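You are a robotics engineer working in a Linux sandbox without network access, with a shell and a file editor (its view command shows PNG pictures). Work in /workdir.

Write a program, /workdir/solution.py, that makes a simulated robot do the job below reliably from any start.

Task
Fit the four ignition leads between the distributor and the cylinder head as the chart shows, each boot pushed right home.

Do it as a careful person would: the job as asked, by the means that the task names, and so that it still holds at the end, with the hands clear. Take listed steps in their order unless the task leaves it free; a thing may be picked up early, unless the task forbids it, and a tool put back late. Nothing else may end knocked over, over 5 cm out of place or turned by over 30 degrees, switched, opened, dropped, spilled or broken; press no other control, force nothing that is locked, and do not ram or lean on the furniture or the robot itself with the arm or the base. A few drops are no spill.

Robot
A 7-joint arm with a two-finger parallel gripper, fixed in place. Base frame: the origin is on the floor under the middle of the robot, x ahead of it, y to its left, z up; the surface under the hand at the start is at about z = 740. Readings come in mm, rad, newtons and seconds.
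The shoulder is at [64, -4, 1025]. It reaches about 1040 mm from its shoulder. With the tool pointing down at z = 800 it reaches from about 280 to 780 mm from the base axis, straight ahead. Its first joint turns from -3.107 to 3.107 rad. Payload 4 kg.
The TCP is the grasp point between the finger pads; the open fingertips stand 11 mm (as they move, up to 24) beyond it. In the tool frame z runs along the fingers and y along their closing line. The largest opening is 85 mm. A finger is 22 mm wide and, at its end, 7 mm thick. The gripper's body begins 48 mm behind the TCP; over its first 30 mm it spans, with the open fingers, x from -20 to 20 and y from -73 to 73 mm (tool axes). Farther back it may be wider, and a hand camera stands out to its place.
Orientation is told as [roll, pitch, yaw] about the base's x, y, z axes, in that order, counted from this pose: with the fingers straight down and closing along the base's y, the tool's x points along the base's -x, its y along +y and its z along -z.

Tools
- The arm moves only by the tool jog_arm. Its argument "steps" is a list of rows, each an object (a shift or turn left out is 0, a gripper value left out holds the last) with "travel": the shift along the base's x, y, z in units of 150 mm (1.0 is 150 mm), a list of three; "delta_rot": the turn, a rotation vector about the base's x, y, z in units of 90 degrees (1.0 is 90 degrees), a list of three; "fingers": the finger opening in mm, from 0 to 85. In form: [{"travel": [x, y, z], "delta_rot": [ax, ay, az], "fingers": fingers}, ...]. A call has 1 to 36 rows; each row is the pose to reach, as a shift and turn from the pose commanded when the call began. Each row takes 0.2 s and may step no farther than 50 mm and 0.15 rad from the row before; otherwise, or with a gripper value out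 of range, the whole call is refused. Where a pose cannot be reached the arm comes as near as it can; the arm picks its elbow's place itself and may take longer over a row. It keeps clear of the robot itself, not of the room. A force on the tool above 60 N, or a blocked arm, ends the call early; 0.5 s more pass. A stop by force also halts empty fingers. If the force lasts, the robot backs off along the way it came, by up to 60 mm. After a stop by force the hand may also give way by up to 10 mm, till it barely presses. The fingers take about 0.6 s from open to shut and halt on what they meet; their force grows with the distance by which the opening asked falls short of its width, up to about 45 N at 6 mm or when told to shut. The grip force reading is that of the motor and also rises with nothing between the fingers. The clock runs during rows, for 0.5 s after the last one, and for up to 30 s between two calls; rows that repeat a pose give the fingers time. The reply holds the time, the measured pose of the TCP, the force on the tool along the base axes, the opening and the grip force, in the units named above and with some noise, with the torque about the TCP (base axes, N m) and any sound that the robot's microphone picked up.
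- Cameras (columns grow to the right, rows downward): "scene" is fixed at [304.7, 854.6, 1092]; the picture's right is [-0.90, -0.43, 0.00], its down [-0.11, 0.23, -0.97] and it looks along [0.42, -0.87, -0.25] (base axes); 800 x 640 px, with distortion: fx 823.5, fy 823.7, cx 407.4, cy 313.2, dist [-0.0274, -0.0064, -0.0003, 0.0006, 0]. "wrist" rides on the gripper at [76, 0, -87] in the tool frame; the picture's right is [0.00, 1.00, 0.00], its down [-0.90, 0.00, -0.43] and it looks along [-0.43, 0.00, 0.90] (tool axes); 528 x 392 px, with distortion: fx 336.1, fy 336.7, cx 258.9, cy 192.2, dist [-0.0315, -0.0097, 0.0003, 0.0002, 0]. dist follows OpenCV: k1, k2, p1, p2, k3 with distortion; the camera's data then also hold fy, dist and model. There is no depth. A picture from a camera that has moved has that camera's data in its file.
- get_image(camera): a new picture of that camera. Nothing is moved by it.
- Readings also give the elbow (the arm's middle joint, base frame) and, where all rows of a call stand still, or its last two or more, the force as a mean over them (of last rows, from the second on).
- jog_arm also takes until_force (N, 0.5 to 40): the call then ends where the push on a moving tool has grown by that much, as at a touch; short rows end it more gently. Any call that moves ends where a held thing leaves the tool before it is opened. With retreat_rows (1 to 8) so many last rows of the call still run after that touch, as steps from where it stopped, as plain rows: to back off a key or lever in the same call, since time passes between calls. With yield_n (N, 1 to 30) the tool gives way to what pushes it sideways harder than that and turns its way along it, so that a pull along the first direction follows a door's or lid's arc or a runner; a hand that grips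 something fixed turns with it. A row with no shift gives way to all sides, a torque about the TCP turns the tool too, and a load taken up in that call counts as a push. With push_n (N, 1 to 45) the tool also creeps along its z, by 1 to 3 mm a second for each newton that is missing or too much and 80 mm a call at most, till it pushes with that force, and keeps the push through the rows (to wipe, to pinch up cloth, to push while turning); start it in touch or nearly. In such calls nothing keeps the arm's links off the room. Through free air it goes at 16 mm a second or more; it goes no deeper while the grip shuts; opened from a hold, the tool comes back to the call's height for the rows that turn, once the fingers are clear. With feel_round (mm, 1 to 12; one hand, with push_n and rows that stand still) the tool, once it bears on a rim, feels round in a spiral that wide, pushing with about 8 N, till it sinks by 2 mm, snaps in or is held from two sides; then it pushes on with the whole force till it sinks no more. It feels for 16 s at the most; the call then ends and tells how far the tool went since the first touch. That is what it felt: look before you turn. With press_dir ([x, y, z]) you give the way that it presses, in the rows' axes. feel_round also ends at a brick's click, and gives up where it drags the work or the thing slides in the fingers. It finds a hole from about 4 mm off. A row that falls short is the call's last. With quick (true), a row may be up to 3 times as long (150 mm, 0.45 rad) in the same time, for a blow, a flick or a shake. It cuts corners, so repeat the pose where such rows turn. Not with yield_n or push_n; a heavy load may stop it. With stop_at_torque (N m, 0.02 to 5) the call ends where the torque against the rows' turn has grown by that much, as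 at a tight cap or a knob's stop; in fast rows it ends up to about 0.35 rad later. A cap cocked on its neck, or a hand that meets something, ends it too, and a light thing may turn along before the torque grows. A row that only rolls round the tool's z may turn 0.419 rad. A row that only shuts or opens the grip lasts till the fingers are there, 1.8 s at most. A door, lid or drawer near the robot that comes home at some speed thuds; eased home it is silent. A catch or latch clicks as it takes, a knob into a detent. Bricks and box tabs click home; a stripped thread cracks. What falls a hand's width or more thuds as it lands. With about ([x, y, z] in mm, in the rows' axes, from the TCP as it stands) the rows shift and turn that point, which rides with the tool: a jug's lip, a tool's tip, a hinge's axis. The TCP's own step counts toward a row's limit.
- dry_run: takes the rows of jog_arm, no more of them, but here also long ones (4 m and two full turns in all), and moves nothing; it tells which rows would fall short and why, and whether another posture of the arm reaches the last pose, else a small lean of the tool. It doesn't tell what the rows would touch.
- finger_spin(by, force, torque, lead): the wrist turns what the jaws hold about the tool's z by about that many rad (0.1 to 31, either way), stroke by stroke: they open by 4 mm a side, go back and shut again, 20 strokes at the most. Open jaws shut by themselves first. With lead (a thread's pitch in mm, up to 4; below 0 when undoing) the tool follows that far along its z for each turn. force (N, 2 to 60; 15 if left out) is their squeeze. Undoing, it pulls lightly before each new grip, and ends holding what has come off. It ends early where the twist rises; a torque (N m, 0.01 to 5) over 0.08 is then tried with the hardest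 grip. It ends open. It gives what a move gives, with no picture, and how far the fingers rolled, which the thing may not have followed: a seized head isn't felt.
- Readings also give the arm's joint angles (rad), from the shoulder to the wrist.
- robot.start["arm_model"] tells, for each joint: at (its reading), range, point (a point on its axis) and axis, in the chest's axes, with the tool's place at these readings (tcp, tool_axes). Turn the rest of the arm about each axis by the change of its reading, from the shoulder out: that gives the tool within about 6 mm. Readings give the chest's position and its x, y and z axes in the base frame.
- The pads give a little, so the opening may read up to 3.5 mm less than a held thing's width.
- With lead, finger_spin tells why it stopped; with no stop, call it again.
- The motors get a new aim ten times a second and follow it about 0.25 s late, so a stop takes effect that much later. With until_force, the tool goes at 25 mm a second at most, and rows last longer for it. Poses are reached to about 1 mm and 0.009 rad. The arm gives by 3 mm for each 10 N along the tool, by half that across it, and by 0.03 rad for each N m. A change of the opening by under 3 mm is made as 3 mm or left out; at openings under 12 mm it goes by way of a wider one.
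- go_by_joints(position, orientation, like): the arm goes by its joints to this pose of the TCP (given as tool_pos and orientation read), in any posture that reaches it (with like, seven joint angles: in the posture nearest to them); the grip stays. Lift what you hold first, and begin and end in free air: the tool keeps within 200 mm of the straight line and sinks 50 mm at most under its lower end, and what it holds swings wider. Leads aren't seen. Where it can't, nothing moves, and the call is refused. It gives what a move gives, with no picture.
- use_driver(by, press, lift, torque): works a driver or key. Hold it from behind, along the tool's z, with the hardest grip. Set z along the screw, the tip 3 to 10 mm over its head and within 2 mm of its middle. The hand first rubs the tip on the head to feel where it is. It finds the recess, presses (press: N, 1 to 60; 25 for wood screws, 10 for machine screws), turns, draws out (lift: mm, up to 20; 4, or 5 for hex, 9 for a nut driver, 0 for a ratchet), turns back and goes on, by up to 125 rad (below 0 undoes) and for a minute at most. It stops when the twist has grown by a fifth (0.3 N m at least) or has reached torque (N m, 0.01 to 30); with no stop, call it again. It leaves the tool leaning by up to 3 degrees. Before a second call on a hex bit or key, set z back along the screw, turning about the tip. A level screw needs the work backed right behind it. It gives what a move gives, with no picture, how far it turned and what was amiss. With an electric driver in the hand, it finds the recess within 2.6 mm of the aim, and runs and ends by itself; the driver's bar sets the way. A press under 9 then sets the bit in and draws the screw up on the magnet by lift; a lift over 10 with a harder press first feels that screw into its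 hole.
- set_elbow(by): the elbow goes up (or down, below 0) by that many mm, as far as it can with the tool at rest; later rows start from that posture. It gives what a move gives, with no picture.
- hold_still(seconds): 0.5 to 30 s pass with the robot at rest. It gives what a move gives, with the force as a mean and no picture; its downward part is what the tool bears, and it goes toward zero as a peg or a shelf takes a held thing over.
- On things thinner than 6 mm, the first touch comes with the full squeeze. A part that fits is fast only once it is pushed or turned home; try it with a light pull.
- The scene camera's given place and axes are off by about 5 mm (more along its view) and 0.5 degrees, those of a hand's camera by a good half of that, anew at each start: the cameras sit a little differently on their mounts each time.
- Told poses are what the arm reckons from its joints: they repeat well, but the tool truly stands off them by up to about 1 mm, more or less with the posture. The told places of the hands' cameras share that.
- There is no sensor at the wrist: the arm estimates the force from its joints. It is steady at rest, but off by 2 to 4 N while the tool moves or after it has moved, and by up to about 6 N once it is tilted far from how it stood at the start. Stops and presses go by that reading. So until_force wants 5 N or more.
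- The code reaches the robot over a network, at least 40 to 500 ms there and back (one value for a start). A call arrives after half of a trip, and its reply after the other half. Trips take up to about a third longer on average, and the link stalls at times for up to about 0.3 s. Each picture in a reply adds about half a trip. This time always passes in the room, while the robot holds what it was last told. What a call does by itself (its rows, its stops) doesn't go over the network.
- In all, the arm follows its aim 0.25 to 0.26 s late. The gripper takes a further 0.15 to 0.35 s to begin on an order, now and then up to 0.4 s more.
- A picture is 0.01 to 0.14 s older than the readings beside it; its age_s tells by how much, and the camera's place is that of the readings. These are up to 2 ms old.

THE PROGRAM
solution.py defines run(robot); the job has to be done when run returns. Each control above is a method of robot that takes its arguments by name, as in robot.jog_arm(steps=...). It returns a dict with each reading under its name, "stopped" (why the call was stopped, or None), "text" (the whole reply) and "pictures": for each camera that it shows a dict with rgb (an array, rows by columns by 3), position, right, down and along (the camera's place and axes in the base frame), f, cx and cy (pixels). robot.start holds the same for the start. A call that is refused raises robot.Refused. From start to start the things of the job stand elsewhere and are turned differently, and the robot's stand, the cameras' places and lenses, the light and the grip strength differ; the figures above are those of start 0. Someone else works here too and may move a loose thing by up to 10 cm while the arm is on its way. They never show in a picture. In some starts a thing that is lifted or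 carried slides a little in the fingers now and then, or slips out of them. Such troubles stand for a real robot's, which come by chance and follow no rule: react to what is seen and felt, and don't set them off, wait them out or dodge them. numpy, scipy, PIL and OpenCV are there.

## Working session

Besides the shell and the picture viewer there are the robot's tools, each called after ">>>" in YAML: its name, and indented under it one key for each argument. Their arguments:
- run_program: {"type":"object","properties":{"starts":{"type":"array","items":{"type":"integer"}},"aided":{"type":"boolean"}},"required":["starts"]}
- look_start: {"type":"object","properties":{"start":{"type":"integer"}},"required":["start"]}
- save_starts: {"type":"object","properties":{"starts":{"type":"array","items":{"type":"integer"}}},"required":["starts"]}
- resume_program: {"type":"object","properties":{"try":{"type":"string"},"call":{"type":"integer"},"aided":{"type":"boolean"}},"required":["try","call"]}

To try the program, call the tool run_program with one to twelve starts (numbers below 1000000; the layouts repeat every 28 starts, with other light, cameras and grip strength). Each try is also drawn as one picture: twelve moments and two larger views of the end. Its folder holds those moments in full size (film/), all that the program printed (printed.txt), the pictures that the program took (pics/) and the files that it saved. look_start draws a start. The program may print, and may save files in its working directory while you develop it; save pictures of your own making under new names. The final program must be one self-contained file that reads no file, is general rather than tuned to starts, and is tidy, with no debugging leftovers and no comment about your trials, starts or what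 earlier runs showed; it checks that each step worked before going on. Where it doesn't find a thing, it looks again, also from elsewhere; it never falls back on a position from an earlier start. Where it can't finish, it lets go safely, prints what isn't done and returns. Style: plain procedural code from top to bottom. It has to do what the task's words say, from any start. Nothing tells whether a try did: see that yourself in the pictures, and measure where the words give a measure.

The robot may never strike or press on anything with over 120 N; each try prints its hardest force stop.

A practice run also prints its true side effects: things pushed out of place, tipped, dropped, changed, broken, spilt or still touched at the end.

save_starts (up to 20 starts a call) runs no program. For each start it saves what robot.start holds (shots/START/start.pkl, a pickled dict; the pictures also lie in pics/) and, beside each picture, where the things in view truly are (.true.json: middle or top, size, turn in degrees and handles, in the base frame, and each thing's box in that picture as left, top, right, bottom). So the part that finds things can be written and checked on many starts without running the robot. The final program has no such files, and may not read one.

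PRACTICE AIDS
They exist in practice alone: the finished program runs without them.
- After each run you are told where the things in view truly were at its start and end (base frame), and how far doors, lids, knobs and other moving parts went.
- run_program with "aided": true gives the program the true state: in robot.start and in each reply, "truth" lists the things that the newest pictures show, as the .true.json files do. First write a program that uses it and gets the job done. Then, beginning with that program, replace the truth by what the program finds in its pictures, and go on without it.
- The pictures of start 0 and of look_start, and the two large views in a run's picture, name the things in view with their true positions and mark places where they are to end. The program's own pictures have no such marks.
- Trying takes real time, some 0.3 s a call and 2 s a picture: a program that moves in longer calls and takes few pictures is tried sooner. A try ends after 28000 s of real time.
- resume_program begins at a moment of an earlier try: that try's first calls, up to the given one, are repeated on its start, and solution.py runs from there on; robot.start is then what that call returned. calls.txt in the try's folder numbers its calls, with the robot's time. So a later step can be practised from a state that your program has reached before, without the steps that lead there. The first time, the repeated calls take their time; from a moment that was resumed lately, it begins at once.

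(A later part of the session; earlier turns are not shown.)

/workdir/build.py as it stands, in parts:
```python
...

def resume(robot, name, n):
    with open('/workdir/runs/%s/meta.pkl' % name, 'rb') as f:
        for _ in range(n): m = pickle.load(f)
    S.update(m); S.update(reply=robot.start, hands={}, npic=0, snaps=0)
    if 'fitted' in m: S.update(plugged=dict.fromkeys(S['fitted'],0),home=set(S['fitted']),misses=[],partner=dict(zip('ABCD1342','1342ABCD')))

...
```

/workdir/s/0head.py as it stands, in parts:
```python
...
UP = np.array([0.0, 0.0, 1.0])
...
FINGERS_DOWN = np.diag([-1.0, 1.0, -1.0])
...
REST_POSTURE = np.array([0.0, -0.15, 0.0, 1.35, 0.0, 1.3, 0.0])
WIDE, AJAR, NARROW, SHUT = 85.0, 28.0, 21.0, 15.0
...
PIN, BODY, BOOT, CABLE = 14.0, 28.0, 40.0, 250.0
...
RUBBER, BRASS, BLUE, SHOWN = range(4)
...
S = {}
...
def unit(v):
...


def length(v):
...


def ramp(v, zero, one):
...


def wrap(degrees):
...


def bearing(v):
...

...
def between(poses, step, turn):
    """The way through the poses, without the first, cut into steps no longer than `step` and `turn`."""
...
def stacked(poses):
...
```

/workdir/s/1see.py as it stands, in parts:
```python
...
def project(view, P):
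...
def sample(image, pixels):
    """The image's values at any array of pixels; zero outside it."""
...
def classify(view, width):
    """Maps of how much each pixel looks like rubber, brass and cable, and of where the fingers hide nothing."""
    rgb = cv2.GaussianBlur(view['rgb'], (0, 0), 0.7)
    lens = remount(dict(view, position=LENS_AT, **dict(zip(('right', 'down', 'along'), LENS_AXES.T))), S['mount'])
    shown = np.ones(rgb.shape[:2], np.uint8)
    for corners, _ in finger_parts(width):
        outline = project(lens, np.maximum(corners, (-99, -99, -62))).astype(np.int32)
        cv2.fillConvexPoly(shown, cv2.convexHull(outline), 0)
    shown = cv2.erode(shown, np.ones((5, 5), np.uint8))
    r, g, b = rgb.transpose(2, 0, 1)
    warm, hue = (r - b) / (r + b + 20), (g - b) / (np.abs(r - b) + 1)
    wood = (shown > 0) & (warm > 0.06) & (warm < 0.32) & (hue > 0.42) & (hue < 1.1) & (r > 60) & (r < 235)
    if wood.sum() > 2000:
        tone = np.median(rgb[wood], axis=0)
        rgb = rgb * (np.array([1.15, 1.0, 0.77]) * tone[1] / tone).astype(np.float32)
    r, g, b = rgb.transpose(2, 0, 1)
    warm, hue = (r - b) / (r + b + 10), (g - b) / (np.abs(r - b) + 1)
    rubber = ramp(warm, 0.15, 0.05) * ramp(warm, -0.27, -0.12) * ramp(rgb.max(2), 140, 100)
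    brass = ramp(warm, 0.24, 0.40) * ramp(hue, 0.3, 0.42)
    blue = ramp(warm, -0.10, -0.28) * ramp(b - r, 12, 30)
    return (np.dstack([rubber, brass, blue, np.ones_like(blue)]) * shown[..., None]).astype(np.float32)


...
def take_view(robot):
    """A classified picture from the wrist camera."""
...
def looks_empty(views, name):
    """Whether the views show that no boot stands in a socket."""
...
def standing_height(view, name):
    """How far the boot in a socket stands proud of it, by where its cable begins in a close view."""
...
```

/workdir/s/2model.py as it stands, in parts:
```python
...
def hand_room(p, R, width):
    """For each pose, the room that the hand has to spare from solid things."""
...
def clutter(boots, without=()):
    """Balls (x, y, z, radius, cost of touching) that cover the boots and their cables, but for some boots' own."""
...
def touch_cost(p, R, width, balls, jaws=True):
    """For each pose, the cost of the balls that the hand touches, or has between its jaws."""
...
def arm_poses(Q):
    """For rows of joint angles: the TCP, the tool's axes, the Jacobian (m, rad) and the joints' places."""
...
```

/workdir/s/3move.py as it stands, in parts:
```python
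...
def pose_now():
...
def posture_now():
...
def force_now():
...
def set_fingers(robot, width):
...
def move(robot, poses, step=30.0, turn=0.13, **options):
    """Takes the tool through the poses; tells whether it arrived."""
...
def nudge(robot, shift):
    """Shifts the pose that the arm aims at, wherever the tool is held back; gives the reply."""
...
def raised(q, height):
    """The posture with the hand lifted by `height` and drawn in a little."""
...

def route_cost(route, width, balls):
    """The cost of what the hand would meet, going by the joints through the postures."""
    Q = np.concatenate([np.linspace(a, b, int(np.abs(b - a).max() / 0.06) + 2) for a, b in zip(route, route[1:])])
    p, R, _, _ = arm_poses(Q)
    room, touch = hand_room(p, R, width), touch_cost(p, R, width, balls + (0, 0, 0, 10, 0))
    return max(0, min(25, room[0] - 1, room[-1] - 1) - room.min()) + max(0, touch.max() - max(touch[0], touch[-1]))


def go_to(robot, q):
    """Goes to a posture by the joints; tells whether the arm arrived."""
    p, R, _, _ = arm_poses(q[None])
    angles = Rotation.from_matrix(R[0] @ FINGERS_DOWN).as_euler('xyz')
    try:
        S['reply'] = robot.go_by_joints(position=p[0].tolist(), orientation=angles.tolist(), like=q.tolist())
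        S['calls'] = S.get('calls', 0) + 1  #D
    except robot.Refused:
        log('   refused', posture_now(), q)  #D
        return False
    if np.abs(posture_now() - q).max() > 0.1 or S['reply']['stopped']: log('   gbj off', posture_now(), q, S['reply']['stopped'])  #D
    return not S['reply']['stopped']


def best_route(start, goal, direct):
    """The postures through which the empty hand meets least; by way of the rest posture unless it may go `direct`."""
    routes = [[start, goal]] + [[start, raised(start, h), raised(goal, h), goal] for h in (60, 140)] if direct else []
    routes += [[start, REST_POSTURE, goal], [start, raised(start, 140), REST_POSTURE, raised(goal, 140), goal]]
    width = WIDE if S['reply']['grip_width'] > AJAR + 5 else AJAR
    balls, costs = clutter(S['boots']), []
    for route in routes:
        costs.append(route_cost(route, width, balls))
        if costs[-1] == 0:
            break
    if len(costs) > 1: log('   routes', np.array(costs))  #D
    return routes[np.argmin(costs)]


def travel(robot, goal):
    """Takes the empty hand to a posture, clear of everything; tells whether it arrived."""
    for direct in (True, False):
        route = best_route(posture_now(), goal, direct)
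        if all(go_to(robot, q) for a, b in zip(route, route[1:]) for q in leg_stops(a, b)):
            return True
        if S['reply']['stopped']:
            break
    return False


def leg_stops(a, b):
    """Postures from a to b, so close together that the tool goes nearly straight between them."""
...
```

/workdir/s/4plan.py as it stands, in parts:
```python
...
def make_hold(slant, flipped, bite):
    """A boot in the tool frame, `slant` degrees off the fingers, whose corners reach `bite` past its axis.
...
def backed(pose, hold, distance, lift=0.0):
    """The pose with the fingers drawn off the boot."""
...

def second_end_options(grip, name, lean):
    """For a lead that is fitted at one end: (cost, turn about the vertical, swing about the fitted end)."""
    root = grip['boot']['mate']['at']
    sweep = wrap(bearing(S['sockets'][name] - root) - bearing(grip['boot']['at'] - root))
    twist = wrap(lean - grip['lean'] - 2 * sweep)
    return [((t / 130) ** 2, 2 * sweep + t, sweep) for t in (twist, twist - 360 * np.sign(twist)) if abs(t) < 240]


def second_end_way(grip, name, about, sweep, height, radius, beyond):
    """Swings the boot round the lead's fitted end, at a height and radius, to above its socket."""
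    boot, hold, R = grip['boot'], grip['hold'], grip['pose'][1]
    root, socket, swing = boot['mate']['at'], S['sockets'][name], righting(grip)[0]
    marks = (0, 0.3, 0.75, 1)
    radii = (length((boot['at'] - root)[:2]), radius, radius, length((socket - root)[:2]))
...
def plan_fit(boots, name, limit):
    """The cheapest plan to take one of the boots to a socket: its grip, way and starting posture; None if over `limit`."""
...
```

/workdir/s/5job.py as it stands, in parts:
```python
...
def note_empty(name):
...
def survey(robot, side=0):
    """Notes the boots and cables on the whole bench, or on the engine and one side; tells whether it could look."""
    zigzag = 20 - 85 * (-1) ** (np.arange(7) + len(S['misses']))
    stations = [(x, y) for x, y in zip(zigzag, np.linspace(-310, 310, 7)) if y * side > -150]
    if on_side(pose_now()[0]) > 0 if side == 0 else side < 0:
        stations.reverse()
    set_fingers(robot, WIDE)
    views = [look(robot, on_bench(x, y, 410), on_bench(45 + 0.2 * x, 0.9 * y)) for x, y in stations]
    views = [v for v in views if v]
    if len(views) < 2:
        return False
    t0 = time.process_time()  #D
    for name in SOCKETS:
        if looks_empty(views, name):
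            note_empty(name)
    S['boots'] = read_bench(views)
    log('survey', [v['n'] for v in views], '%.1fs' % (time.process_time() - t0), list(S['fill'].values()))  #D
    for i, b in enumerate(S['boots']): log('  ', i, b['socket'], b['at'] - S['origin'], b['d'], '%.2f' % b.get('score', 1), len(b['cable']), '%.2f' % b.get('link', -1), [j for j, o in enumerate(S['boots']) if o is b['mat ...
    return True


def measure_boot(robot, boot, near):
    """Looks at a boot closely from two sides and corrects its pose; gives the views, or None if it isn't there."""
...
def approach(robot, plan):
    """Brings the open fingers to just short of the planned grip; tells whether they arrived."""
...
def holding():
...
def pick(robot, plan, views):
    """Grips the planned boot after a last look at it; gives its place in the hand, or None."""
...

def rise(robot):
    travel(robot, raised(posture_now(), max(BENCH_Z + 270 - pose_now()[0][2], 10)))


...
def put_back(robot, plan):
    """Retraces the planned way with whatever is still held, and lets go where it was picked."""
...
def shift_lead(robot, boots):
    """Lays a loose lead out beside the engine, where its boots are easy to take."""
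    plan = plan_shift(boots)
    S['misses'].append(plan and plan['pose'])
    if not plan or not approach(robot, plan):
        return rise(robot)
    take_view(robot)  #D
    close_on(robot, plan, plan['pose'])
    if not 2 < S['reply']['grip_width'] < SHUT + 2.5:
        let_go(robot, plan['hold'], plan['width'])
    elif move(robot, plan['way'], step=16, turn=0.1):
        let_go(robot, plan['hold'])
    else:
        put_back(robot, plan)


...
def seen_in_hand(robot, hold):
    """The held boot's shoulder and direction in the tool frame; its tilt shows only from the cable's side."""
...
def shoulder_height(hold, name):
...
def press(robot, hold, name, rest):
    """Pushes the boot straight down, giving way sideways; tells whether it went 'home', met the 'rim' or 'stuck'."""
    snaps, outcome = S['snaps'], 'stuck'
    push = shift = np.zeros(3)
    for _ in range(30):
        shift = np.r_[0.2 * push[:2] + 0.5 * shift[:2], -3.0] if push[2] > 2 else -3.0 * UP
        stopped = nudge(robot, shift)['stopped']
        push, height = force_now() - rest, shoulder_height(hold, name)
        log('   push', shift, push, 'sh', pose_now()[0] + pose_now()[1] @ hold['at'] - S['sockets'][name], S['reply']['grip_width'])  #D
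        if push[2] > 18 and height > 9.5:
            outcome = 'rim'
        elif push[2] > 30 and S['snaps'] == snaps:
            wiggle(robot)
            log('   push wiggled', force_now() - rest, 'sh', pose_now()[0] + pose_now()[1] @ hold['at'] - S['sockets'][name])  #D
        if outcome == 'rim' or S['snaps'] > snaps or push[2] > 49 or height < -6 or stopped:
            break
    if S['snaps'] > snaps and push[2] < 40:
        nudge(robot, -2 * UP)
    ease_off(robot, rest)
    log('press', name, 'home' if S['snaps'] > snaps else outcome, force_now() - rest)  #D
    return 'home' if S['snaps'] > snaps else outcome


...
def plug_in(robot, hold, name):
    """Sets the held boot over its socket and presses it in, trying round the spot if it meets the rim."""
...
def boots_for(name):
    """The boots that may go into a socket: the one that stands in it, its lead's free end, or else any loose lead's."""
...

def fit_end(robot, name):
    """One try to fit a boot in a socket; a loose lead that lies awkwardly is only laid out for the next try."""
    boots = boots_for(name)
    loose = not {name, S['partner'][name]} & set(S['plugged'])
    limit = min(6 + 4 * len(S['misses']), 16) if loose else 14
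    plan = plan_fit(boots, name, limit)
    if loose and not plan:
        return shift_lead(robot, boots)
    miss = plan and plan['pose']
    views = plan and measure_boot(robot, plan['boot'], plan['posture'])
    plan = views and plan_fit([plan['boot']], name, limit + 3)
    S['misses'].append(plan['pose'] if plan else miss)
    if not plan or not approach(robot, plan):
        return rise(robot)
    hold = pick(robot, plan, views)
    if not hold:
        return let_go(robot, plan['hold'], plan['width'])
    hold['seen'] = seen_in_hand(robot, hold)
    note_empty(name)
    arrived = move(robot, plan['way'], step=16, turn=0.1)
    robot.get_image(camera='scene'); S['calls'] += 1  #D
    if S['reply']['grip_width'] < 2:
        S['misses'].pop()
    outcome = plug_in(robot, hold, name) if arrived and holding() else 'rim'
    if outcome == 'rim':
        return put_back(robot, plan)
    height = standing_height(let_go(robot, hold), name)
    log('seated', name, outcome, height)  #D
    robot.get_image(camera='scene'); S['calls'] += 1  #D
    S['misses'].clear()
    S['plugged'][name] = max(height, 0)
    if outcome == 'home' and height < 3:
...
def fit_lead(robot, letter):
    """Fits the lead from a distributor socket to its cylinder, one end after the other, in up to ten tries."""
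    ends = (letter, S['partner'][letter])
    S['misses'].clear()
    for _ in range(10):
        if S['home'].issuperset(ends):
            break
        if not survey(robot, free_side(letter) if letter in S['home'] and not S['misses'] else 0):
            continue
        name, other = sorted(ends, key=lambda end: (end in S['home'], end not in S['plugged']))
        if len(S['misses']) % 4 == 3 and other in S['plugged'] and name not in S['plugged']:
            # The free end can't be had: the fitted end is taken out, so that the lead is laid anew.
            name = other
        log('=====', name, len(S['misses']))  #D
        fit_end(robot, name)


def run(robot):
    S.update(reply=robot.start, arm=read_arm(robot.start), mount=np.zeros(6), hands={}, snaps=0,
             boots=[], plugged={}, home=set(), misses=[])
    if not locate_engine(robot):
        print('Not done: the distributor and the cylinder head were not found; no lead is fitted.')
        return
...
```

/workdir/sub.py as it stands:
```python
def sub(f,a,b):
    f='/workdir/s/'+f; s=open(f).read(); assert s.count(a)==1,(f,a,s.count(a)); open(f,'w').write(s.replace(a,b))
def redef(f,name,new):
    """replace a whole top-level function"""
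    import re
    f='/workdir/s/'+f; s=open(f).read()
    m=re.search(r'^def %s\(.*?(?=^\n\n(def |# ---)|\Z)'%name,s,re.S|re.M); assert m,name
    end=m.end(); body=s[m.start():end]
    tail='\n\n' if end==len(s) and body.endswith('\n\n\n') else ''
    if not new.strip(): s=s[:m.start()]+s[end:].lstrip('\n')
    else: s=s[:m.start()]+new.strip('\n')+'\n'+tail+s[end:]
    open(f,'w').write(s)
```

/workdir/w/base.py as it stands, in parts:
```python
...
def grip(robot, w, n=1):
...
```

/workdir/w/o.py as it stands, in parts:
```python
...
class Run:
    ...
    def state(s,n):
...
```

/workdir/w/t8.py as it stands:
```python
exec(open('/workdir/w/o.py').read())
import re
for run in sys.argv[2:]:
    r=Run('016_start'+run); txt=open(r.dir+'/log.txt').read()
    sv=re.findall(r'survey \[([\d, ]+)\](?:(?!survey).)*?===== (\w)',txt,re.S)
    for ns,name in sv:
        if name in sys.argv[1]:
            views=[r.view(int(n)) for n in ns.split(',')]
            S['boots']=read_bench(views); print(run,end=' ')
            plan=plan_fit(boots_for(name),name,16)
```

View /workdir/w/a.png

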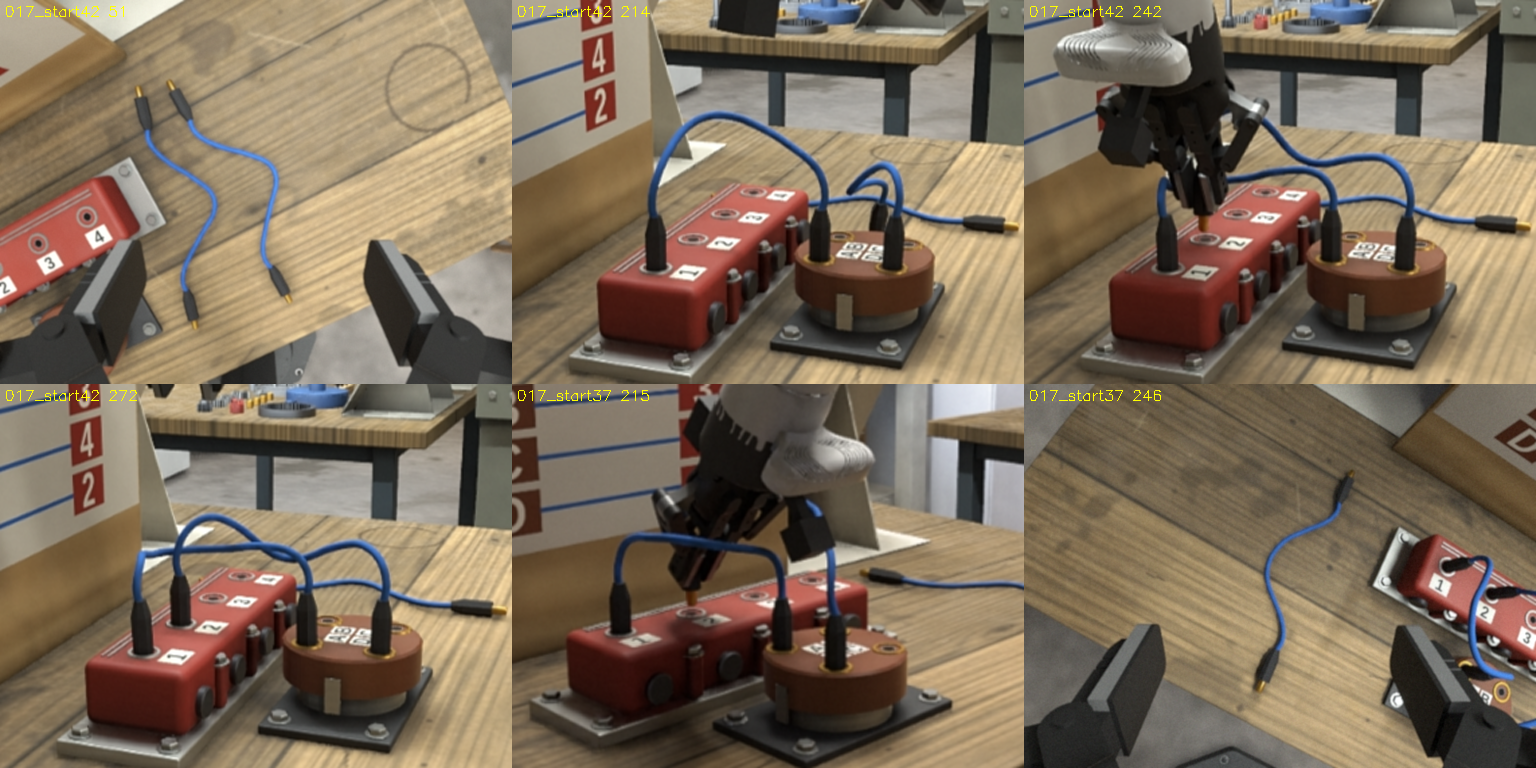

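```bash
cd /workdir && cat > /tmp/e3.py <<'E'
exec(open('sub.py').read())
redef('1see.py','looks_empty','''
def bareness(views, name):
    """How bright the views are where a socket's boot would be, against its surroundings; under a half with a boot."""
    socket, offsets, shares = S['sockets'][name], np.arange(-16, 17), [0.5]
    for v in views:
        side = unit(np.cross(UP, v['position'] - socket))
        pixels = project(v, socket + np.arange(0, BODY, 2)[:, None, None] * UP + offsets[:, None] * side)
        r, _, b = sample(v['rgb'], pixels).transpose(2, 0, 1)
        seen = (sample(v['maps'], pixels)[..., SHOWN] > 0.99) & (b < r + 10)
        if seen.any():
            shares += list(r[seen & (np.abs(offsets) <= 5)] / (np.percentile(r[seen], 80) + 1))
    S.setdefault('fill', {})[name] = round(float(np.mean(shares)), 2)  #D
    return np.mean(shares)
''')
sub('5job.py','''        if looks_empty(views, name):
            note_empty(name)
''','''        bare = bareness(views, name)
        if bare > 0.55:
            note_empty(name)
        elif bare < 0.42:
            S['plugged'].setdefault(name, 2.0)
''')
sub('1see.py','''    rubber = ramp(warm, 0.15, 0.05) * ramp(warm, -0.27, -0.12) * ramp(rgb.max(2), 140, 100)
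''','''    dull = max(100, 0.65 * np.percentile(g, 70))
    rubber = ramp(warm, 0.15, 0.05) * ramp(warm, -0.27, -0.12) * ramp(rgb.max(2), 1.4 * dull, dull)
''')
redef('3move.py','route_cost','''
def route_cost(route, width, balls):
    """The cost of what the hand would come near, going by the joints through the postures; infinite if it strikes."""
    Q = np.concatenate([np.linspace(a, b, int(np.abs(b - a).max() / 0.06) + 2) for a, b in zip(route, route[1:])])
    p, R, _, _ = arm_poses(Q)
    room, touch = hand_room(p, R, width), touch_cost(p, R, width, balls + (0, 0, 0, 10, 0))
    wanted = min(25, room[0] - 1, room[-1] - 1)
    if room.min() < min(8, wanted - 2):
        return np.inf
    return max(0, wanted - room.min()) + max(0, touch.max() - max(touch[0], touch[-1]))
''')
redef('3move.py','go_to','''
def go_to(robot, q):
    """Goes to a posture by the joints, or else takes the tool along the same way; tells whether it arrived."""
    p, R, _, _ = arm_poses(np.linspace(posture_now(), q, 7)[1:])
    angles = Rotation.from_matrix(R[-1] @ FINGERS_DOWN).as_euler('xyz')
    try:
        S['reply'] = robot.go_by_joints(position=p[-1].tolist(), orientation=angles.tolist(), like=q.tolist())
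        S['calls'] = S.get('calls', 0) + 1  #D
    except robot.Refused:
        log('   refused', posture_now(), q)  #D
        return move(robot, zip(p, R))
    if np.abs(posture_now() - q).max() > 0.1 or S['reply']['stopped']: log('   gbj off', posture_now(), q, S['reply']['stopped'])  #D
    return not S['reply']['stopped']
''')
redef('3move.py','best_route','''
def best_route(start, goal):
    """The postures through which the empty hand meets least; None if it would strike something."""
    routes = [[start, goal]] + [[start, raised(start, h), raised(goal, h), goal] for h in (60, 140)]
    upright = [np.r_[q[0] / 2, 0.0, q[2] / 2, 0.9, q[4:]] for q in (start, (start + goal) / 2, goal)]
    for through in ([REST_POSTURE], upright[1:2], upright[::2]):
        routes += [[start] + through + [goal], routes[2][:2] + through + routes[2][2:]]
    width = WIDE if S['reply']['grip_width'] > AJAR + 5 else AJAR
    balls, costs = clutter(S['boots']), []
    for route in routes:
        costs.append(route_cost(route, width, balls))
        if costs[-1] == 0:
            break
    if len(costs) > 1: log('   routes', np.array(costs))  #D
    return routes[np.argmin(costs)] if np.isfinite(costs).any() else None
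''')
redef('3move.py','travel','''
def travel(robot, goal):
    """Takes the empty hand to a posture, clear of everything; tells whether it arrived."""
    route = best_route(posture_now(), goal)
    return bool(route) and all(go_to(robot, q) for a, b in zip(route, route[1:]) for q in leg_stops(a, b))
''')
redef('4plan.py','second_end_options','''
def second_end_options(grip, name, lean):
    """For a lead that is fitted at one end: (cost, turn about the vertical, swing about the fitted end).

    The hand leans away from the fitted end all the way, so that the cable can't ride over a finger's knuckle.
    """
    root = grip['boot']['mate']['at']
    start, end = bearing(grip['boot']['at'] - root), bearing(S['sockets'][name] - root)
    before, after, sweep = wrap(grip['lean'] - start), wrap(lean - end), wrap(end - start)
    twist = after - before - sweep
    cost = (before / 70) ** 2 + (twist / 300) ** 2 + ramp(abs(after), 55, 100) + 6 * ramp(abs(after), 100, 130)
    return [(cost, sweep + after - before, sweep)]
''')
sub('5job.py',"arrived = move(robot, plan['way'], step=16, turn=0.1)","arrived = carry(robot, plan['way'])")
sub('5job.py',"elif move(robot, plan['way'], step=16, turn=0.1):","elif carry(robot, plan['way']):")
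sub('5job.py','''def rise(robot):''','''def carry(robot, way):
    """Takes what is held along a way, but stops where its cable pulls; tells whether it arrived."""
    return move(robot, way, step=16, turn=0.1, until_force=12)


def rise(robot):''')
E
python3 /tmp/e3.py && python3 build.py && cat > w/t14.py <<'E'
exec(open('/workdir/w/o.py').read())
import collections
L=[]
def log(*a): L.append(a[1])
rng=np.random.default_rng(0); cnt=collections.Counter()
for run in ('017_start42','017_start52','017_start53','016_start13','017_start44'):
    r=Run(run); Q=np.array([m['reply']['joint angles'] for m in r.meta[7:] if m['reply']['grip_width']>20]); r.state(9); S['boots']=[]
    flip=Q[Q[:,5]<0]
    for k in range(40):
        a=flip[rng.integers(len(flip))] if len(flip) and k%2 else Q[rng.integers(len(Q))]; b=Q[rng.integers(len(Q))]
        a,b=[raised(q,70) if arm_poses(q[None])[0][0,2]<870 else q for q in (a,b)]
        L.clear(); best_route(a,b); c=L[0] if L else [0]
        cnt[(len(c),'ok' if min(c)==0 else 'inf' if np.isinf(min(c)) else 'near')]+=1
print(sorted(cnt.items()))
E
time python3 w/t14.py; sed -i "s/Run('016_start'+run)/Run('01[6-9]_start'+run)/" w/t8.py; python3 w/t8.py 1234 37 42 44 45 54 | cut -c1-150
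```

```text
1566 lines
[((1, 'ok'), 164), ((2, 'ok'), 15), ((3, 'ok'), 12), ((4, 'ok'), 6), ((5, 'ok'), 3)]
37 plan 1 1460 7 ('kind (35, False, 11.0) w 28 grip 0.00 static 0.50 carry 0.00 strain 0.12 about -7 swing -57.0 lean 105', array([609.4 , 253.87, 754
37 plan 2 1364 5 ('kind (35, False, 11.0) w 28 grip 0.00 static 1.25 carry 0.00 strain 0.08 about 13 swing 104.0 lean 270', array([ 522.1 , -169.89,  
37 plan 3 509 16 ('kind (35, False, 11.0) w 28 grip 0.00 static 1.83 carry 0.00 strain 0.08 about -6 swing 52.0 lean 255', array([ 745.55, -198.69,  7
37 plan 4 976 8 ('kind (35, False, 11.0) w 28 grip 0.00 static 0.70 carry 0.06 strain 0.05 about -31 swing 33.0 lean 255', array([ 683.64, -209.38,  7
42 plan 1 922 4 ('kind (35, False, 11.0) w 28 grip 0.00 static 0.05 carry 0.00 strain 0.04 about 35 swing -13.0 lean 90', array([663.52, 149.74, 757.6
42 plan 2 1103 41 ('kind (35, False, 5.8) w 28 grip 0.40 static 1.15 carry 2.87 strain 0.46 about 13 swing 76.0 lean 285', array([ 529.13, -220.85,  7
42 plan 3 808 9 ('kind (35, False, 11.0) w 28 grip 0.00 static 0.93 carry 0.00 strain 0.05 about -15 swing 54.0 lean 270', array([ 643.61, -255.6 ,  7
42 plan 4 1101 10 ('kind (25, False, 11.0) w 28 grip 0.10 static 0.17 carry 0.23 strain 0.13 about -15 swing 26.0 lean 285', array([ 602.84, -238.58, 
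44 plan 1 753 8 ('kind (35, False, 11.0) w 28 grip 0.00 static 0.96 carry 0.00 strain 0.13 about 17 swing -32.0 lean 120', array([704.87, 342.02, 753.
44 plan 2 1382 10 ('kind (45, False, 11.0) w 28 grip 0.00 static 1.22 carry 0.01 strain 0.04 about 10 swing 98.0 lean 270', array([545.71, -78.94, 752
44 plan 3 503 21 ('kind (35, False, 11.0) w 28 grip 0.00 static 1.56 carry 0.00 strain 0.23 about 25 swing 49.0 lean 270', array([758.74, -93.95, 752.
44 plan 4 1463 31 ('kind (35, False, 11.0) w 28 grip 0.00 static 0.37 carry 0.21 strain 0.38 about 2 swing 55.0 lean 270', array([ 606.18, -132.02,  7
44 plan 4 1172 13 ('kind (35, False, 5.8) w 28 grip 0.40 static 0.90 carry 0.26 strain 0.47 about -5 swing 25.0 lean 270', array([655.3 , -21.65, 755.
45 plan 1 1448 6 ('kind (25, False, 11.0) w 28 grip 0.10 static 0.23 carry 0.00 strain 0.06 about -10 swing -53.0 lean 90', array([576.75, 219.29, 752
45 plan 2 1311 4 ('kind (35, False, 11.0) w 28 grip 0.00 static 0.78 carry 0.00 strain 0.20 about 11 swing 85.0 lean 285', array([ 540.95, -170.34,  7
45 plan 3 691 6 ('kind (25, False, 11.0) w 28 grip 0.24 static 0.77 carry 0.10 strain 0.22 about -10 swing 50.0 lean 285', array([ 698.99, -189.52,  7
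45 plan 4 945 41 ('kind (35, False, 11.0) w 28 grip 0.00 static 0.30 carry 2.56 strain 0.12 about -42 swing 22.0 lean 270', array([ 665.72, -181.97,  
54 plan 1 1113 2 ('kind (35, False, 11.0) w 28 grip 0.00 static 0.07 carry 0.00 strain 0.05 about 32 swing -23.0 lean 90', array([681.48, 175.29, 752.
54 plan 2 1132 41 ('kind (45, False, 11.0) w 28 grip 0.00 static 1.12 carry 0.98 strain 0.05 about -21 swing 71.0 lean 270', array([ 594.74, -210.86, 
54 plan 3 670 12 ('kind (25, False, 11.0) w 28 grip 0.10 static 1.06 carry 0.00 strain 0.19 about -8 swing 58.0 lean 270', array([ 680.19, -259.95,  7
54 plan 4 980 14 ('kind (25, False, 11.0) w 28 grip 0.10 static 0.41 carry 0.23 strain 0.26 about -29 swing 28.0 lean 270', array([ 648.42, -240.96,  
54 plan 4 902 13 ('kind (25, False, 11.0) w 28 grip 1.60 static 2.01 carry 0.17 strain 0.26 about -15 swing 23.0 lean 270', array([ 637.12, -202.93,  
real	0m3.007s
user	0m3.050s
sys	0m0.148s
```

```bash
cd /workdir && cat > /tmp/e4.py <<'E'
exec(open('sub.py').read())
redef('5job.py','let_go','''
def let_go(robot, hold, width=AJAR):
    """Opens the fingers and lifts the hand off, sidestepping if a cable catches it; gives a view of what it left."""
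    pose = pose_now()
    set_fingers(robot, width)
    move(robot, [backed(pose, hold, 25)], step=8)
    view = take_view(robot)
    p, R = backed(pose, hold, 45)
    move(robot, [(p, R)], step=15)
    for aside in np.outer((0, 50, -50, 90, -90), R[:, 1]):
        way = between([(p, R), (p + aside, R), (p + aside + 70 * UP, R)], 15, 1)
        if aside.any() and hand_room(*stacked(way), width).min() < 0:
            continue
        if move(robot, way, until_force=8):
            break
        robot.get_image(camera='scene'); S['calls'] += 1  #D
        move(robot, [(p, R)], step=15)
    rise(robot)
    return view
''')
E
python3 /tmp/e4.py; cat > w/x1.py <<'E'
def run(robot):
    resume(robot,'017_start45',29)
    let_go(robot,make_hold(35,False,11.0))
    robot.get_image(camera='scene')
    log('end',force_now())
E
python3 build.py w/x1.py
```

```text
1584 lines
```

>>> resume_program:
  try: "017_start45"
  call: 126
  aided: true

```text
start 45: the program ran to its end; ended at 241 s after 13 calls; force stops 0; side effects: none; picture: runs/018_start45/film.png
truly, at the start (base frame, mm): ignition lead middle [622.0, 209.0, 751.0]; ignition lead boot middle [485.0, 193.0, 748.0], turned 86.0 degrees; ignition lead boot middle [756.0, 189.0, 750.0], turned 62.0 degrees; ignition lead middle [639.0, 340.0, 744.0]; ignition lead boot middle [516.0, 286.0, 747.0], turned 103.0 degrees; ignition lead boot middle [773.0, 348.0, 747.0], turned 103.0 degrees; ignition lead middle [629.0, -142.0, 750.0]; ignition lead boot middle [498.0, -104.0, 748.0], turned 84.0 degrees; ignition lead boot middle [760.0, -136.0, 748.0], turned 79.0 degrees; ignition lead middle [641.0, -204.0, 744.0]; ignition lead boot middle [515.0, -156.0, 747.0], turned 80.0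 degrees; ignition lead boot middle [775.0, -203.0, 747.0], turned 80.0 degrees
truly, at the end (base frame, mm): ignition lead middle [626.0, 56.0, 887.0]; ignition lead boot middle [673.0, 111.0, 815.0], turned 156.0 degrees; ignition lead boot middle [574.0, 38.0, 810.0], turned -71.0 degrees; ignition lead middle [639.0, 340.0, 744.0]; ignition lead boot middle [516.0, 286.0, 747.0], turned 103.0 degrees; ignition lead boot middle [773.0, 348.0, 747.0], turned 103.0 degrees; ignition lead middle [629.0, -142.0, 750.0]; ignition lead boot middle [498.0, -104.0, 748.0], turned 84.0 degrees; ignition lead boot middle [760.0, -136.0, 748.0], turned 79.0 degrees; ignition lead middle [641.0, -204.0, 744.0]; ignition lead boot middle [515.0, -156.0, 747.0], turned 80.0 degrees; ignition lead boot middle [775.0, -203.0, 747.0], turned 80.0 degrees; leaflet middle [946.0, 280.0, 873.0], turned 90.0 degrees
```

```bash
cd /workdir && sed -E 's/the force on the tool changed.*got//' runs/018_start45/log.txt | cut -c1-200; python3 w/mont.py w/a.png 3 1.3 $(ls runs/018_start45/pics/*scene.png | sed 's/$/@240,120,600,480/')
```

```text
  2  225.5    short [-2.75  0.34 -1.31] [-0.    0.01 -0.  ] [ 0.08  1.02  0.54  1.15 -1.05  1.43 -0.93]
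  5  228.7    jog: stopped in row 3:  None [ 0.6 -0.1 -5.4]
  8  232.1    jog: stopped in row 4:  None [ 4.5  2.2 -6.1]
 10  233.5    short [-1.93 -2.94 -0.19] [ 0.01 -0.    0.  ] [ 0.03  1.01  0.52  1.13 -1.03  1.45 -0.92]
 12  240.3 end [ 1.6 -3.8 -0.9]
```

View /workdir/w/a.png

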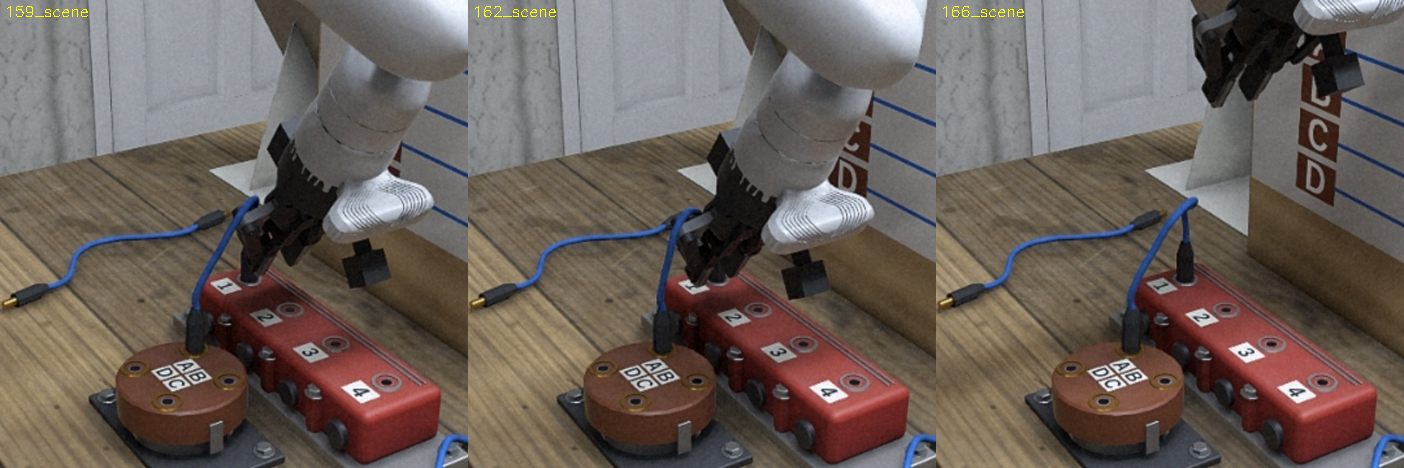

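```bash
cd /workdir && grep -E "press A| hand " runs/017_start44/log.txt | head -3 | cut -c1-60; python3 - <<'E'
exec(open('/workdir/w/o.py').read())
r=Run('017_start44'); r.state(20); s=S['sockets']['C']
print([(n,[t['centre'][2] for t in m['truth'] if 'boot' in t['name'] and length(np.array(t['centre'])-s-13*UP)<6]) for n,m in enumerate(r.meta) if n>91 and n%2])
E
cat > w/x1.py <<'E'
def run(robot):
    resume(robot,'017_start44',18)
    s=S['sockets']['A']; z0=pose_now()[0][2]
    def st(tag):
        T=robot.get_image(camera='wrist')['truth']
        log(tag,'%.2f'%(pose_now()[0][2]-z0),force_now(),[t['centre'][2] for t in T if 'boot' in t['name'] and length(np.array(t['centre'])-s-13*UP)<16])
    st('0')
    for k in range(14):
        nudge(robot,1.2*UP); st('up')
    for k in range(24):
        nudge(robot,-1.2*UP); st('down')
E
python3 build.py w/x1.py
```

```text
 42   93.4 hand 18 [-0.17 -0.25 -0.1 ] [ 0. -0. -0.] 14.8 ER
 46  107.5 hand 19 [-0.33 -0.53 -0.19] [ 0.01 -0.   -0.01] 1
 63  128.2 press A home [2.8 0.9 2.3]
[(93, [809.0]), (95, [809.0]), (97, [809.0]), (99, [809.0]), (101, [809.0]), (103, [811.0]), (105, [811.0]), (107, [811.0]), (109, [811.0]), (111, [811.0]), (113, [811.0]), (115, [811.0]), (117, [811.0]), (119, [811.0]), (121, [811.0])]
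1590 lines
```

>>> resume_program:
  try: "017_start44"
  call: 63
  aided: true

```text
start 44: the program ran to its end; ended at 187 s after 77 calls; force stops 0; side effects: ig lead0 is still touched; picture: runs/019_start44/film.png
truly, at the start (base frame, mm): ignition lead middle [644.0, 344.0, 744.0]; ignition lead boot middle [516.0, 304.0, 747.0], turned 97.0 degrees; ignition lead boot middle [778.0, 337.0, 747.0], turned 97.0 degrees; ignition lead middle [701.0, 450.0, 744.0]; ignition lead boot middle [567.0, 460.0, 747.0], turned 76.0 degrees; ignition lead boot middle [823.0, 394.0, 747.0], turned 76.0 degrees; ignition lead middle [629.0, -115.0, 744.0]; ignition lead boot middle [495.0, -99.0, 747.0], turned 94.0 degrees; ignition lead boot middle [758.0, -80.0, 747.0], turned 94.0 degrees; ignition lead middle [657.0, -191.0, 744.0]; ignition lead boot middle [527.0, -154.0, 747.0], turned 85.0 degrees; ignition lead boot middle [790.0, -179.0, 747.0], turned 85.0 degrees
truly, at the end (base frame, mm): ignition lead middle [665.0, 221.0, 831.0]; ignition lead boot middle [700.0, 334.0, 764.0], turned -146.0 degrees; ignition lead boot middle [623.0, 138.0, 809.0], turned -37.0 degrees; ignition lead middle [701.0, 450.0, 744.0]; ignition lead boot middle [567.0, 460.0, 747.0], turned 76.0 degrees; ignition lead boot middle [823.0, 394.0, 747.0], turned 76.0 degrees; ignition lead middle [629.0, -115.0, 744.0]; ignition lead boot middle [495.0, -99.0, 747.0], turned 94.0 degrees; ignition lead boot middle [758.0, -80.0, 747.0], turned 94.0 degrees; ignition lead middle [657.0, -191.0, 744.0]; ignition lead boot middle [527.0, -154.0, 747.0], turned 85.0 degrees; ignition lead boot middle [790.0, -179.0, 747.0], turned 85.0 degrees
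```

```bash
cd /workdir && cut -c12-90 runs/019_start44/log.txt
```

```text
0 0.00 [2.1 0.3 1.2] [809.0]
up 0.10 [ 2.5  0.6 -0.2] [809.0]
up 0.10 [ 1.7  1.2 -3.1] [809.0]
up 0.20 [ 3.4  1.1 -4.6] [809.0]
up 0.20 [ 2.5  1.6 -6.2] [809.0]
up 0.20 [ 3.6  3.1 -7.9] [809.0]
up 0.20 [ 3.2  2.1 -9.1] [809.0]
up 0.20 [  4.8   3.7 -12.5] [809.0]
up 0.30 [  5.2   3.9 -14.1] [809.0]
up 0.30 [  5.5   4.1 -15.7] [809.0]
up 0.30 [  6.    4.2 -17.3] [809.0]
up 0.30 [  6.3   4.4 -18.9] [809.0]
up 0.40 [  6.6   4.7 -20.4] [809.0]
up 0.60 [  7.1   4.9 -23.1] [810.0]
up 1.50 [  7.   5. -23.] [810.0]
down 1.90 [  6.9   4.8 -21.9] [811.0]
down 1.90 [  5.5   3.2 -18.7] [811.0]
down 1.90 [  5.9   4.1 -17.3] [811.0]
down 1.90 [  4.8   2.7 -15.4] [811.0]
down 1.90 [  5.2   3.8 -14.2] [811.0]
down 1.90 [  3.6   2.2 -10.8] [811.0]
down 1.90 [ 3.3  1.9 -9.2] [811.0]
down 1.90 [ 2.8  1.8 -7.8] [811.0]
down 1.90 [ 2.5  1.4 -6.1] [811.0]
down 1.90 [ 2.   1.4 -4.7] [811.0]
down 1.90 [ 1.3  0.9 -1.6] [811.0]
down 1.90 [1.2 0.8 0.1] [811.0]
down 1.90 [0.6 0.5 1.5] [811.0]
down 1.80 [0.2 0.3 3.2] [811.0]
down 1.80 [-0.3  0.1  4.7] [811.0]
down 1.80 [-0.7 -0.1  6.3] [811.0]
down 1.80 [-1.6 -0.6  9.3] [811.0]
down 1.70 [-0.2 -0.8 10.7] [811.0]
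down 1.70 [-2.4 -0.9 12.4] [811.0]
down 1.70 [-1.2 -1.1 13.8] [811.0]
down 1.60 [-1.4 -1.4 15.3] [811.0]
down 1.00 [-2.  -1.5 16.4] [809.0]
down 0.10 [-1.8 -1.5 16.5] [809.0]
down 0.00 [-2.2 -1.6 18.1] [809.0]
```

```bash
cd /workdir && grep -B9 "press 3" runs/017_start37/log.txt | cut -c1-120; cat > w/t15.py <<'E'
exec(open('/workdir/w/o.py').read())
import re
def sh(views,name):
    heights, rubber = np.arange(-4, 14, 0.25), 0
    for view in views:
        back = unit(view['position'] - S['sockets'][name]-BOOT*UP) * (1, 1, 0); near=unit(back)
        seated = S['sockets'][name] + (BOOT - 0.5) * UP + 2.7 * near + np.outer((-1, 0, 1), np.cross(UP, near))
        px=project(view, seated + heights[:, None, None] * UP)
        m = sample(view['maps'], px).mean(1)
        rgb=sample(view['rgb'],px).mean(1); blue=rgb[:,2]-rgb[:,0]; blue=(blue-blue.min())/(np.ptp(blue)+1e-6)
        rubber=rubber+(1-2*blue)*ramp(length(back),0.3,0.7)*m[:,SHOWN].min()*(m[0,BLUE]<.5)*(m[-1,BLUE]>.5)
    return heights[np.argmax(np.cumsum(rubber))] if np.any(rubber) else np.nan
out=[]
for dd in sorted(glob.glob('/workdir/runs/01[67]*')):
    r=Run(dd.split('/')[-1]); txt=open(dd+'/log.txt').read()
    for ns in re.findall(r'survey \[([\d, ]+)\]',txt)[-3:]:
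        ns=[int(n) for n in ns.split(',')]; views=[r.view(n) for n in ns]
        T=np.array([t['centre'] for n in ns for t in r.meta[n]['truth'] if 'boot' in t['name']])
        for name,s in S['sockets'].items():
            if length(T-s-13*UP).min()<8: out.append((sh(views,name),dd[-2:],name))
h=np.array([o[0] for o in out]); print(len(h),np.isnan(h).sum(),np.nanpercentile(h,(0,1,5,50,95,99,100)))
print(sorted([o for o in out if o[0]>1])[::-1][:20]); print([o for o in out if o[1:]==('44','C')])
E
python3 w/t15.py
```

```text
339  571.2    push [-0.12  0.08 -3.  ] [-2.2  0.1  6.2] sh [-0.05 -0.26  9.94] 16.1
340  572.2    push [-0.5   0.06 -3.  ] [-1.6 -0.9  8.6] sh [ 0.02 -0.17  9.14] 16.1
341  573.2    push [-0.57 -0.15 -3.  ] [0.1 0.  8.1] sh [-0.21 -0.14  6.16] 16.1
342  574.2    push [-0.27 -0.07 -3.  ] [-1.3 -0.1 11.7] sh [-0.05 -0.06  5.61] 16.1
343  575.2    push [-0.39 -0.06 -3.  ] [-2.5 -0.2 14.4] sh [ 0.05 -0.1   5.14] 16.1
344  576.2    push [-0.7  -0.07 -3.  ] [-1.3  0.1 18.1] sh [-0.09 -0.07  4.24] 16.1
345  577.2    push [-0.61 -0.01 -3.  ] [-1.6 -0.1 19.4] sh [-0.39  0.03  3.24] 16.1
346  578.2    jog: None snap [ 0.1 -0.3 20.3]
346  578.2    push [-0.62 -0.03 -3.  ] [ 1.3  0.2 19.8] sh [-0.15  0.05  0.87] 16.1
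351  583.4 press 3 home [3.6 0.4 1.5]
505 40 [-1.5  -1.18 -0.75  1.    4.    6.34  9.5 ]
[(np.float64(9.5), '45', '4'), (np.float64(9.25), 't5', 'A'), (np.float64(7.0), '19', 'A'), (np.float64(6.75), '49', 'C'), (np.float64(6.5), 't4', 'A'), (np.float64(6.25), 't4', 'A'), (np.float64(6.0), 't7', 'A'), (np.float64(6.0), '19', 'D'), (np.float64(6.0), '19', 'A'), (np.float64(5.75), 't4', 'A'), (np.float64(5.25), '49', 'A'), (np.float64(5.0), '44', 'A'), (np.float64(5.0), '18', '1'), (np.float64(4.75), '52', 'A'), (np.float64(4.75), '18', 'A'), (np.float64(4.5), '45', '1'), (np.float64(4.25), 't8', 'B'), (np.float64(4.25), 't7', 'A'), (np.float64(4.25), 't7', 'A'), (np.float64(4.25), 't5', 'A')]
[(np.float64(0.0), '44', 'C'), (np.float64(1.0), '44', 'C'), (np.float64(3.0), '44', 'C')]
```

```bash
cd /workdir && cat > /tmp/e5.py <<'E'
exec(open('sub.py').read())
sub('5job.py','''    if S['snaps'] > snaps and push[2] < 40:
        nudge(robot, -2 * UP)
''','''    if S['snaps'] > snaps:
        nudge(robot, -np.clip(0.75 * (42 - push[2]), 1, 7) * UP)
        log('   push last', force_now() - rest, shoulder_height(hold, name))  #D
''')
sub('3move.py','''    S['calls'] = S.get('calls', 0) + 1  #D
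    if S['reply']['stopped'] or''','''    S['stops'] += bool(S['reply']['stopped'])
    S['calls'] = S.get('calls', 0) + 1  #D
    if S['reply']['stopped'] or''')
sub('5job.py',"hands={}, snaps=0,","hands={}, snaps=0, stops=0,")
redef('5job.py','fit_end','''
def fit_end(robot, name):
    """One try to fit a boot in a socket; a loose lead that lies awkwardly is only laid out for the next try."""
    boots = boots_for(name)
    loose = not {name, S['partner'][name]} & set(S['plugged'])
    limit = min(6 + 4 * len(S['misses']), 16) if loose else 14
    plan = plan_fit(boots, name, limit)
    if loose and not plan:
        return shift_lead(robot, boots)
    miss = plan and plan['pose']
    views = plan and measure_boot(robot, plan['boot'], plan['posture'])
    plan = views and plan_fit([plan['boot']], name, limit + 3)
    S['misses'].append(plan['pose'] if plan else miss)
    if not plan or not approach(robot, plan):
        return rise(robot)
    hold = pick(robot, plan, views)
    if not hold:
        return let_go(robot, plan['hold'], plan['width'])
    stops = S['stops']
    seat_boot(robot, plan, hold, name)
    if S['stops'] > stops:
        # A tug on the cable can lift its boots, so both have to be pressed again.
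        S['home'] -= {name, S['partner'][name]}
''')
sub('5job.py','''def fit_end(robot, name):''','''def seat_boot(robot, plan, hold, name):
    """Takes the held boot to its socket unless it stands there already, pushes it home and notes how it sits."""
    hold['seen'] = seen_in_hand(robot, hold)
    if name in S['plugged'] and name not in S['home'] and len(S['misses']) % 3:
        outcome = press(robot, hold, name, np.zeros(3))
    else:
        note_empty(name)
        arrived = carry(robot, plan['way'])
        robot.get_image(camera='scene'); S['calls'] += 1  #D
        if S['reply']['grip_width'] < 2:
            S['misses'].pop()
        outcome = plug_in(robot, hold, name) if arrived and holding() else 'rim'
    if outcome == 'rim':
        return put_back(robot, plan)
    height = standing_height(let_go(robot, hold), name)
    log('seated', name, outcome, height)  #D
    robot.get_image(camera='scene'); S['calls'] += 1  #D
    S['plugged'][name] = max(height, 0)
    if height < (3.5 if outcome == 'home' else 1.5):
        S['plugged'][name] = 0
        S['home'].add(name)
        S['misses'].clear()


def fit_end(robot, name):''')
sub('5job.py',"(end in S['home'], end not in S['plugged'])","(end in S['home'], end in S['plugged'])")
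sub('5job.py',"if letter in S['home'] and not S['misses']","if letter in S['plugged'] and not S['misses']")
s=open('build.py').read().replace('snaps=0)','snaps=0, stops=0)'); open('build.py','w').write(s)
E
python3 /tmp/e5.py; python3 build.py; python3 w/tl.py 017 x; grep -h -A1 -E "seated B home 2|seated 2 home -3|seated D home -2" runs/017*/log.txt | grep seated; python3 w/pc.py 017_start49:372,259 017_start37:238
```

```text
1585 lines
49 1 35, 11.0 F44 dz 0.3 tilt 2.0 err [-1.6  0.4  0.9] rim 4
42 C 35, 5.8 F39 dz -1.3 tilt 3.0 err [ 0.  -0.7 -0. ] rim 0
45 C 35, 5.8 F49 dz -1.8 tilt 4.0 err [-0.1  0.1  0.8] rim 0
53 C 35, 5.8 F51 dz -1.6 tilt 4.0 err [ 0.4  0.4 -0.5] rim 0
54 2 45, 11.0 F36 dz 0.2 tilt 3.0 err [ 0.1 -0.1  1.3] rim 0
40 A 45, 5.8 F50 dz -2.8 tilt 11.0 err [-0.7 -0.8 -0.3] rim 3
45 D 45, 5.8 F49 dz -0.8 tilt 5.0 err [-0.1 -0.9 -0.1] rim 3
49 D 45, 5.8 F45 dz 0.8 tilt 2.0 err [ 1.3 -1.3 -0.8] rim 1
53 A 45, 5.8 F51 dz -1.5 tilt 3.0 err [ 0.4 -0.1  0.6] rim 0
45 A 55, 11.0 F48 dz -1.1 tilt 5.0 err [ 0.1 -0.4  0.5] rim 0
42 D 55, 5.8 F39 dz -2.0 tilt 3.0 err [ 0.6 -0.2  0.6] rim 0
45 B 55, 5.8 F49 dz 0.8 tilt 5.0 err [0.7 0.3 0.6] rim 1
54 D 55, 5.8 F35 dz -1.0 tilt 4.0 err [-0.6 -0.5  0.6] rim 1
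54 4 55, 5.8 F36 dz 0.5 tilt 7.0 err [-0.2 -2.3 -0.8] rim 0
39 A 75, f 5.8 F43 dz -1.2 tilt 5.0 err [ 0.7 -0.4 -1.2] rim 0
39 B 75, f 5.8 F43 dz -0.9 tilt 3.0 err [ 1.1  0.4 -1.1] rim 0
Counter({'35, False, 11.0': 22, '45, False, 11.0': 21, '75, True, 5.8': 13, '35, False, 5.8': 13, '55, False, 5.8': 9, '45, False, 5.8': 8, '65, False, 5.8': 5, '55, False, 11.0': 2, '25, False, 11.0': 2})
242  410.5 seated 2 home -3.0
263  401.9 seated D home -2.25
377  579.2 seated B home 2.75
```

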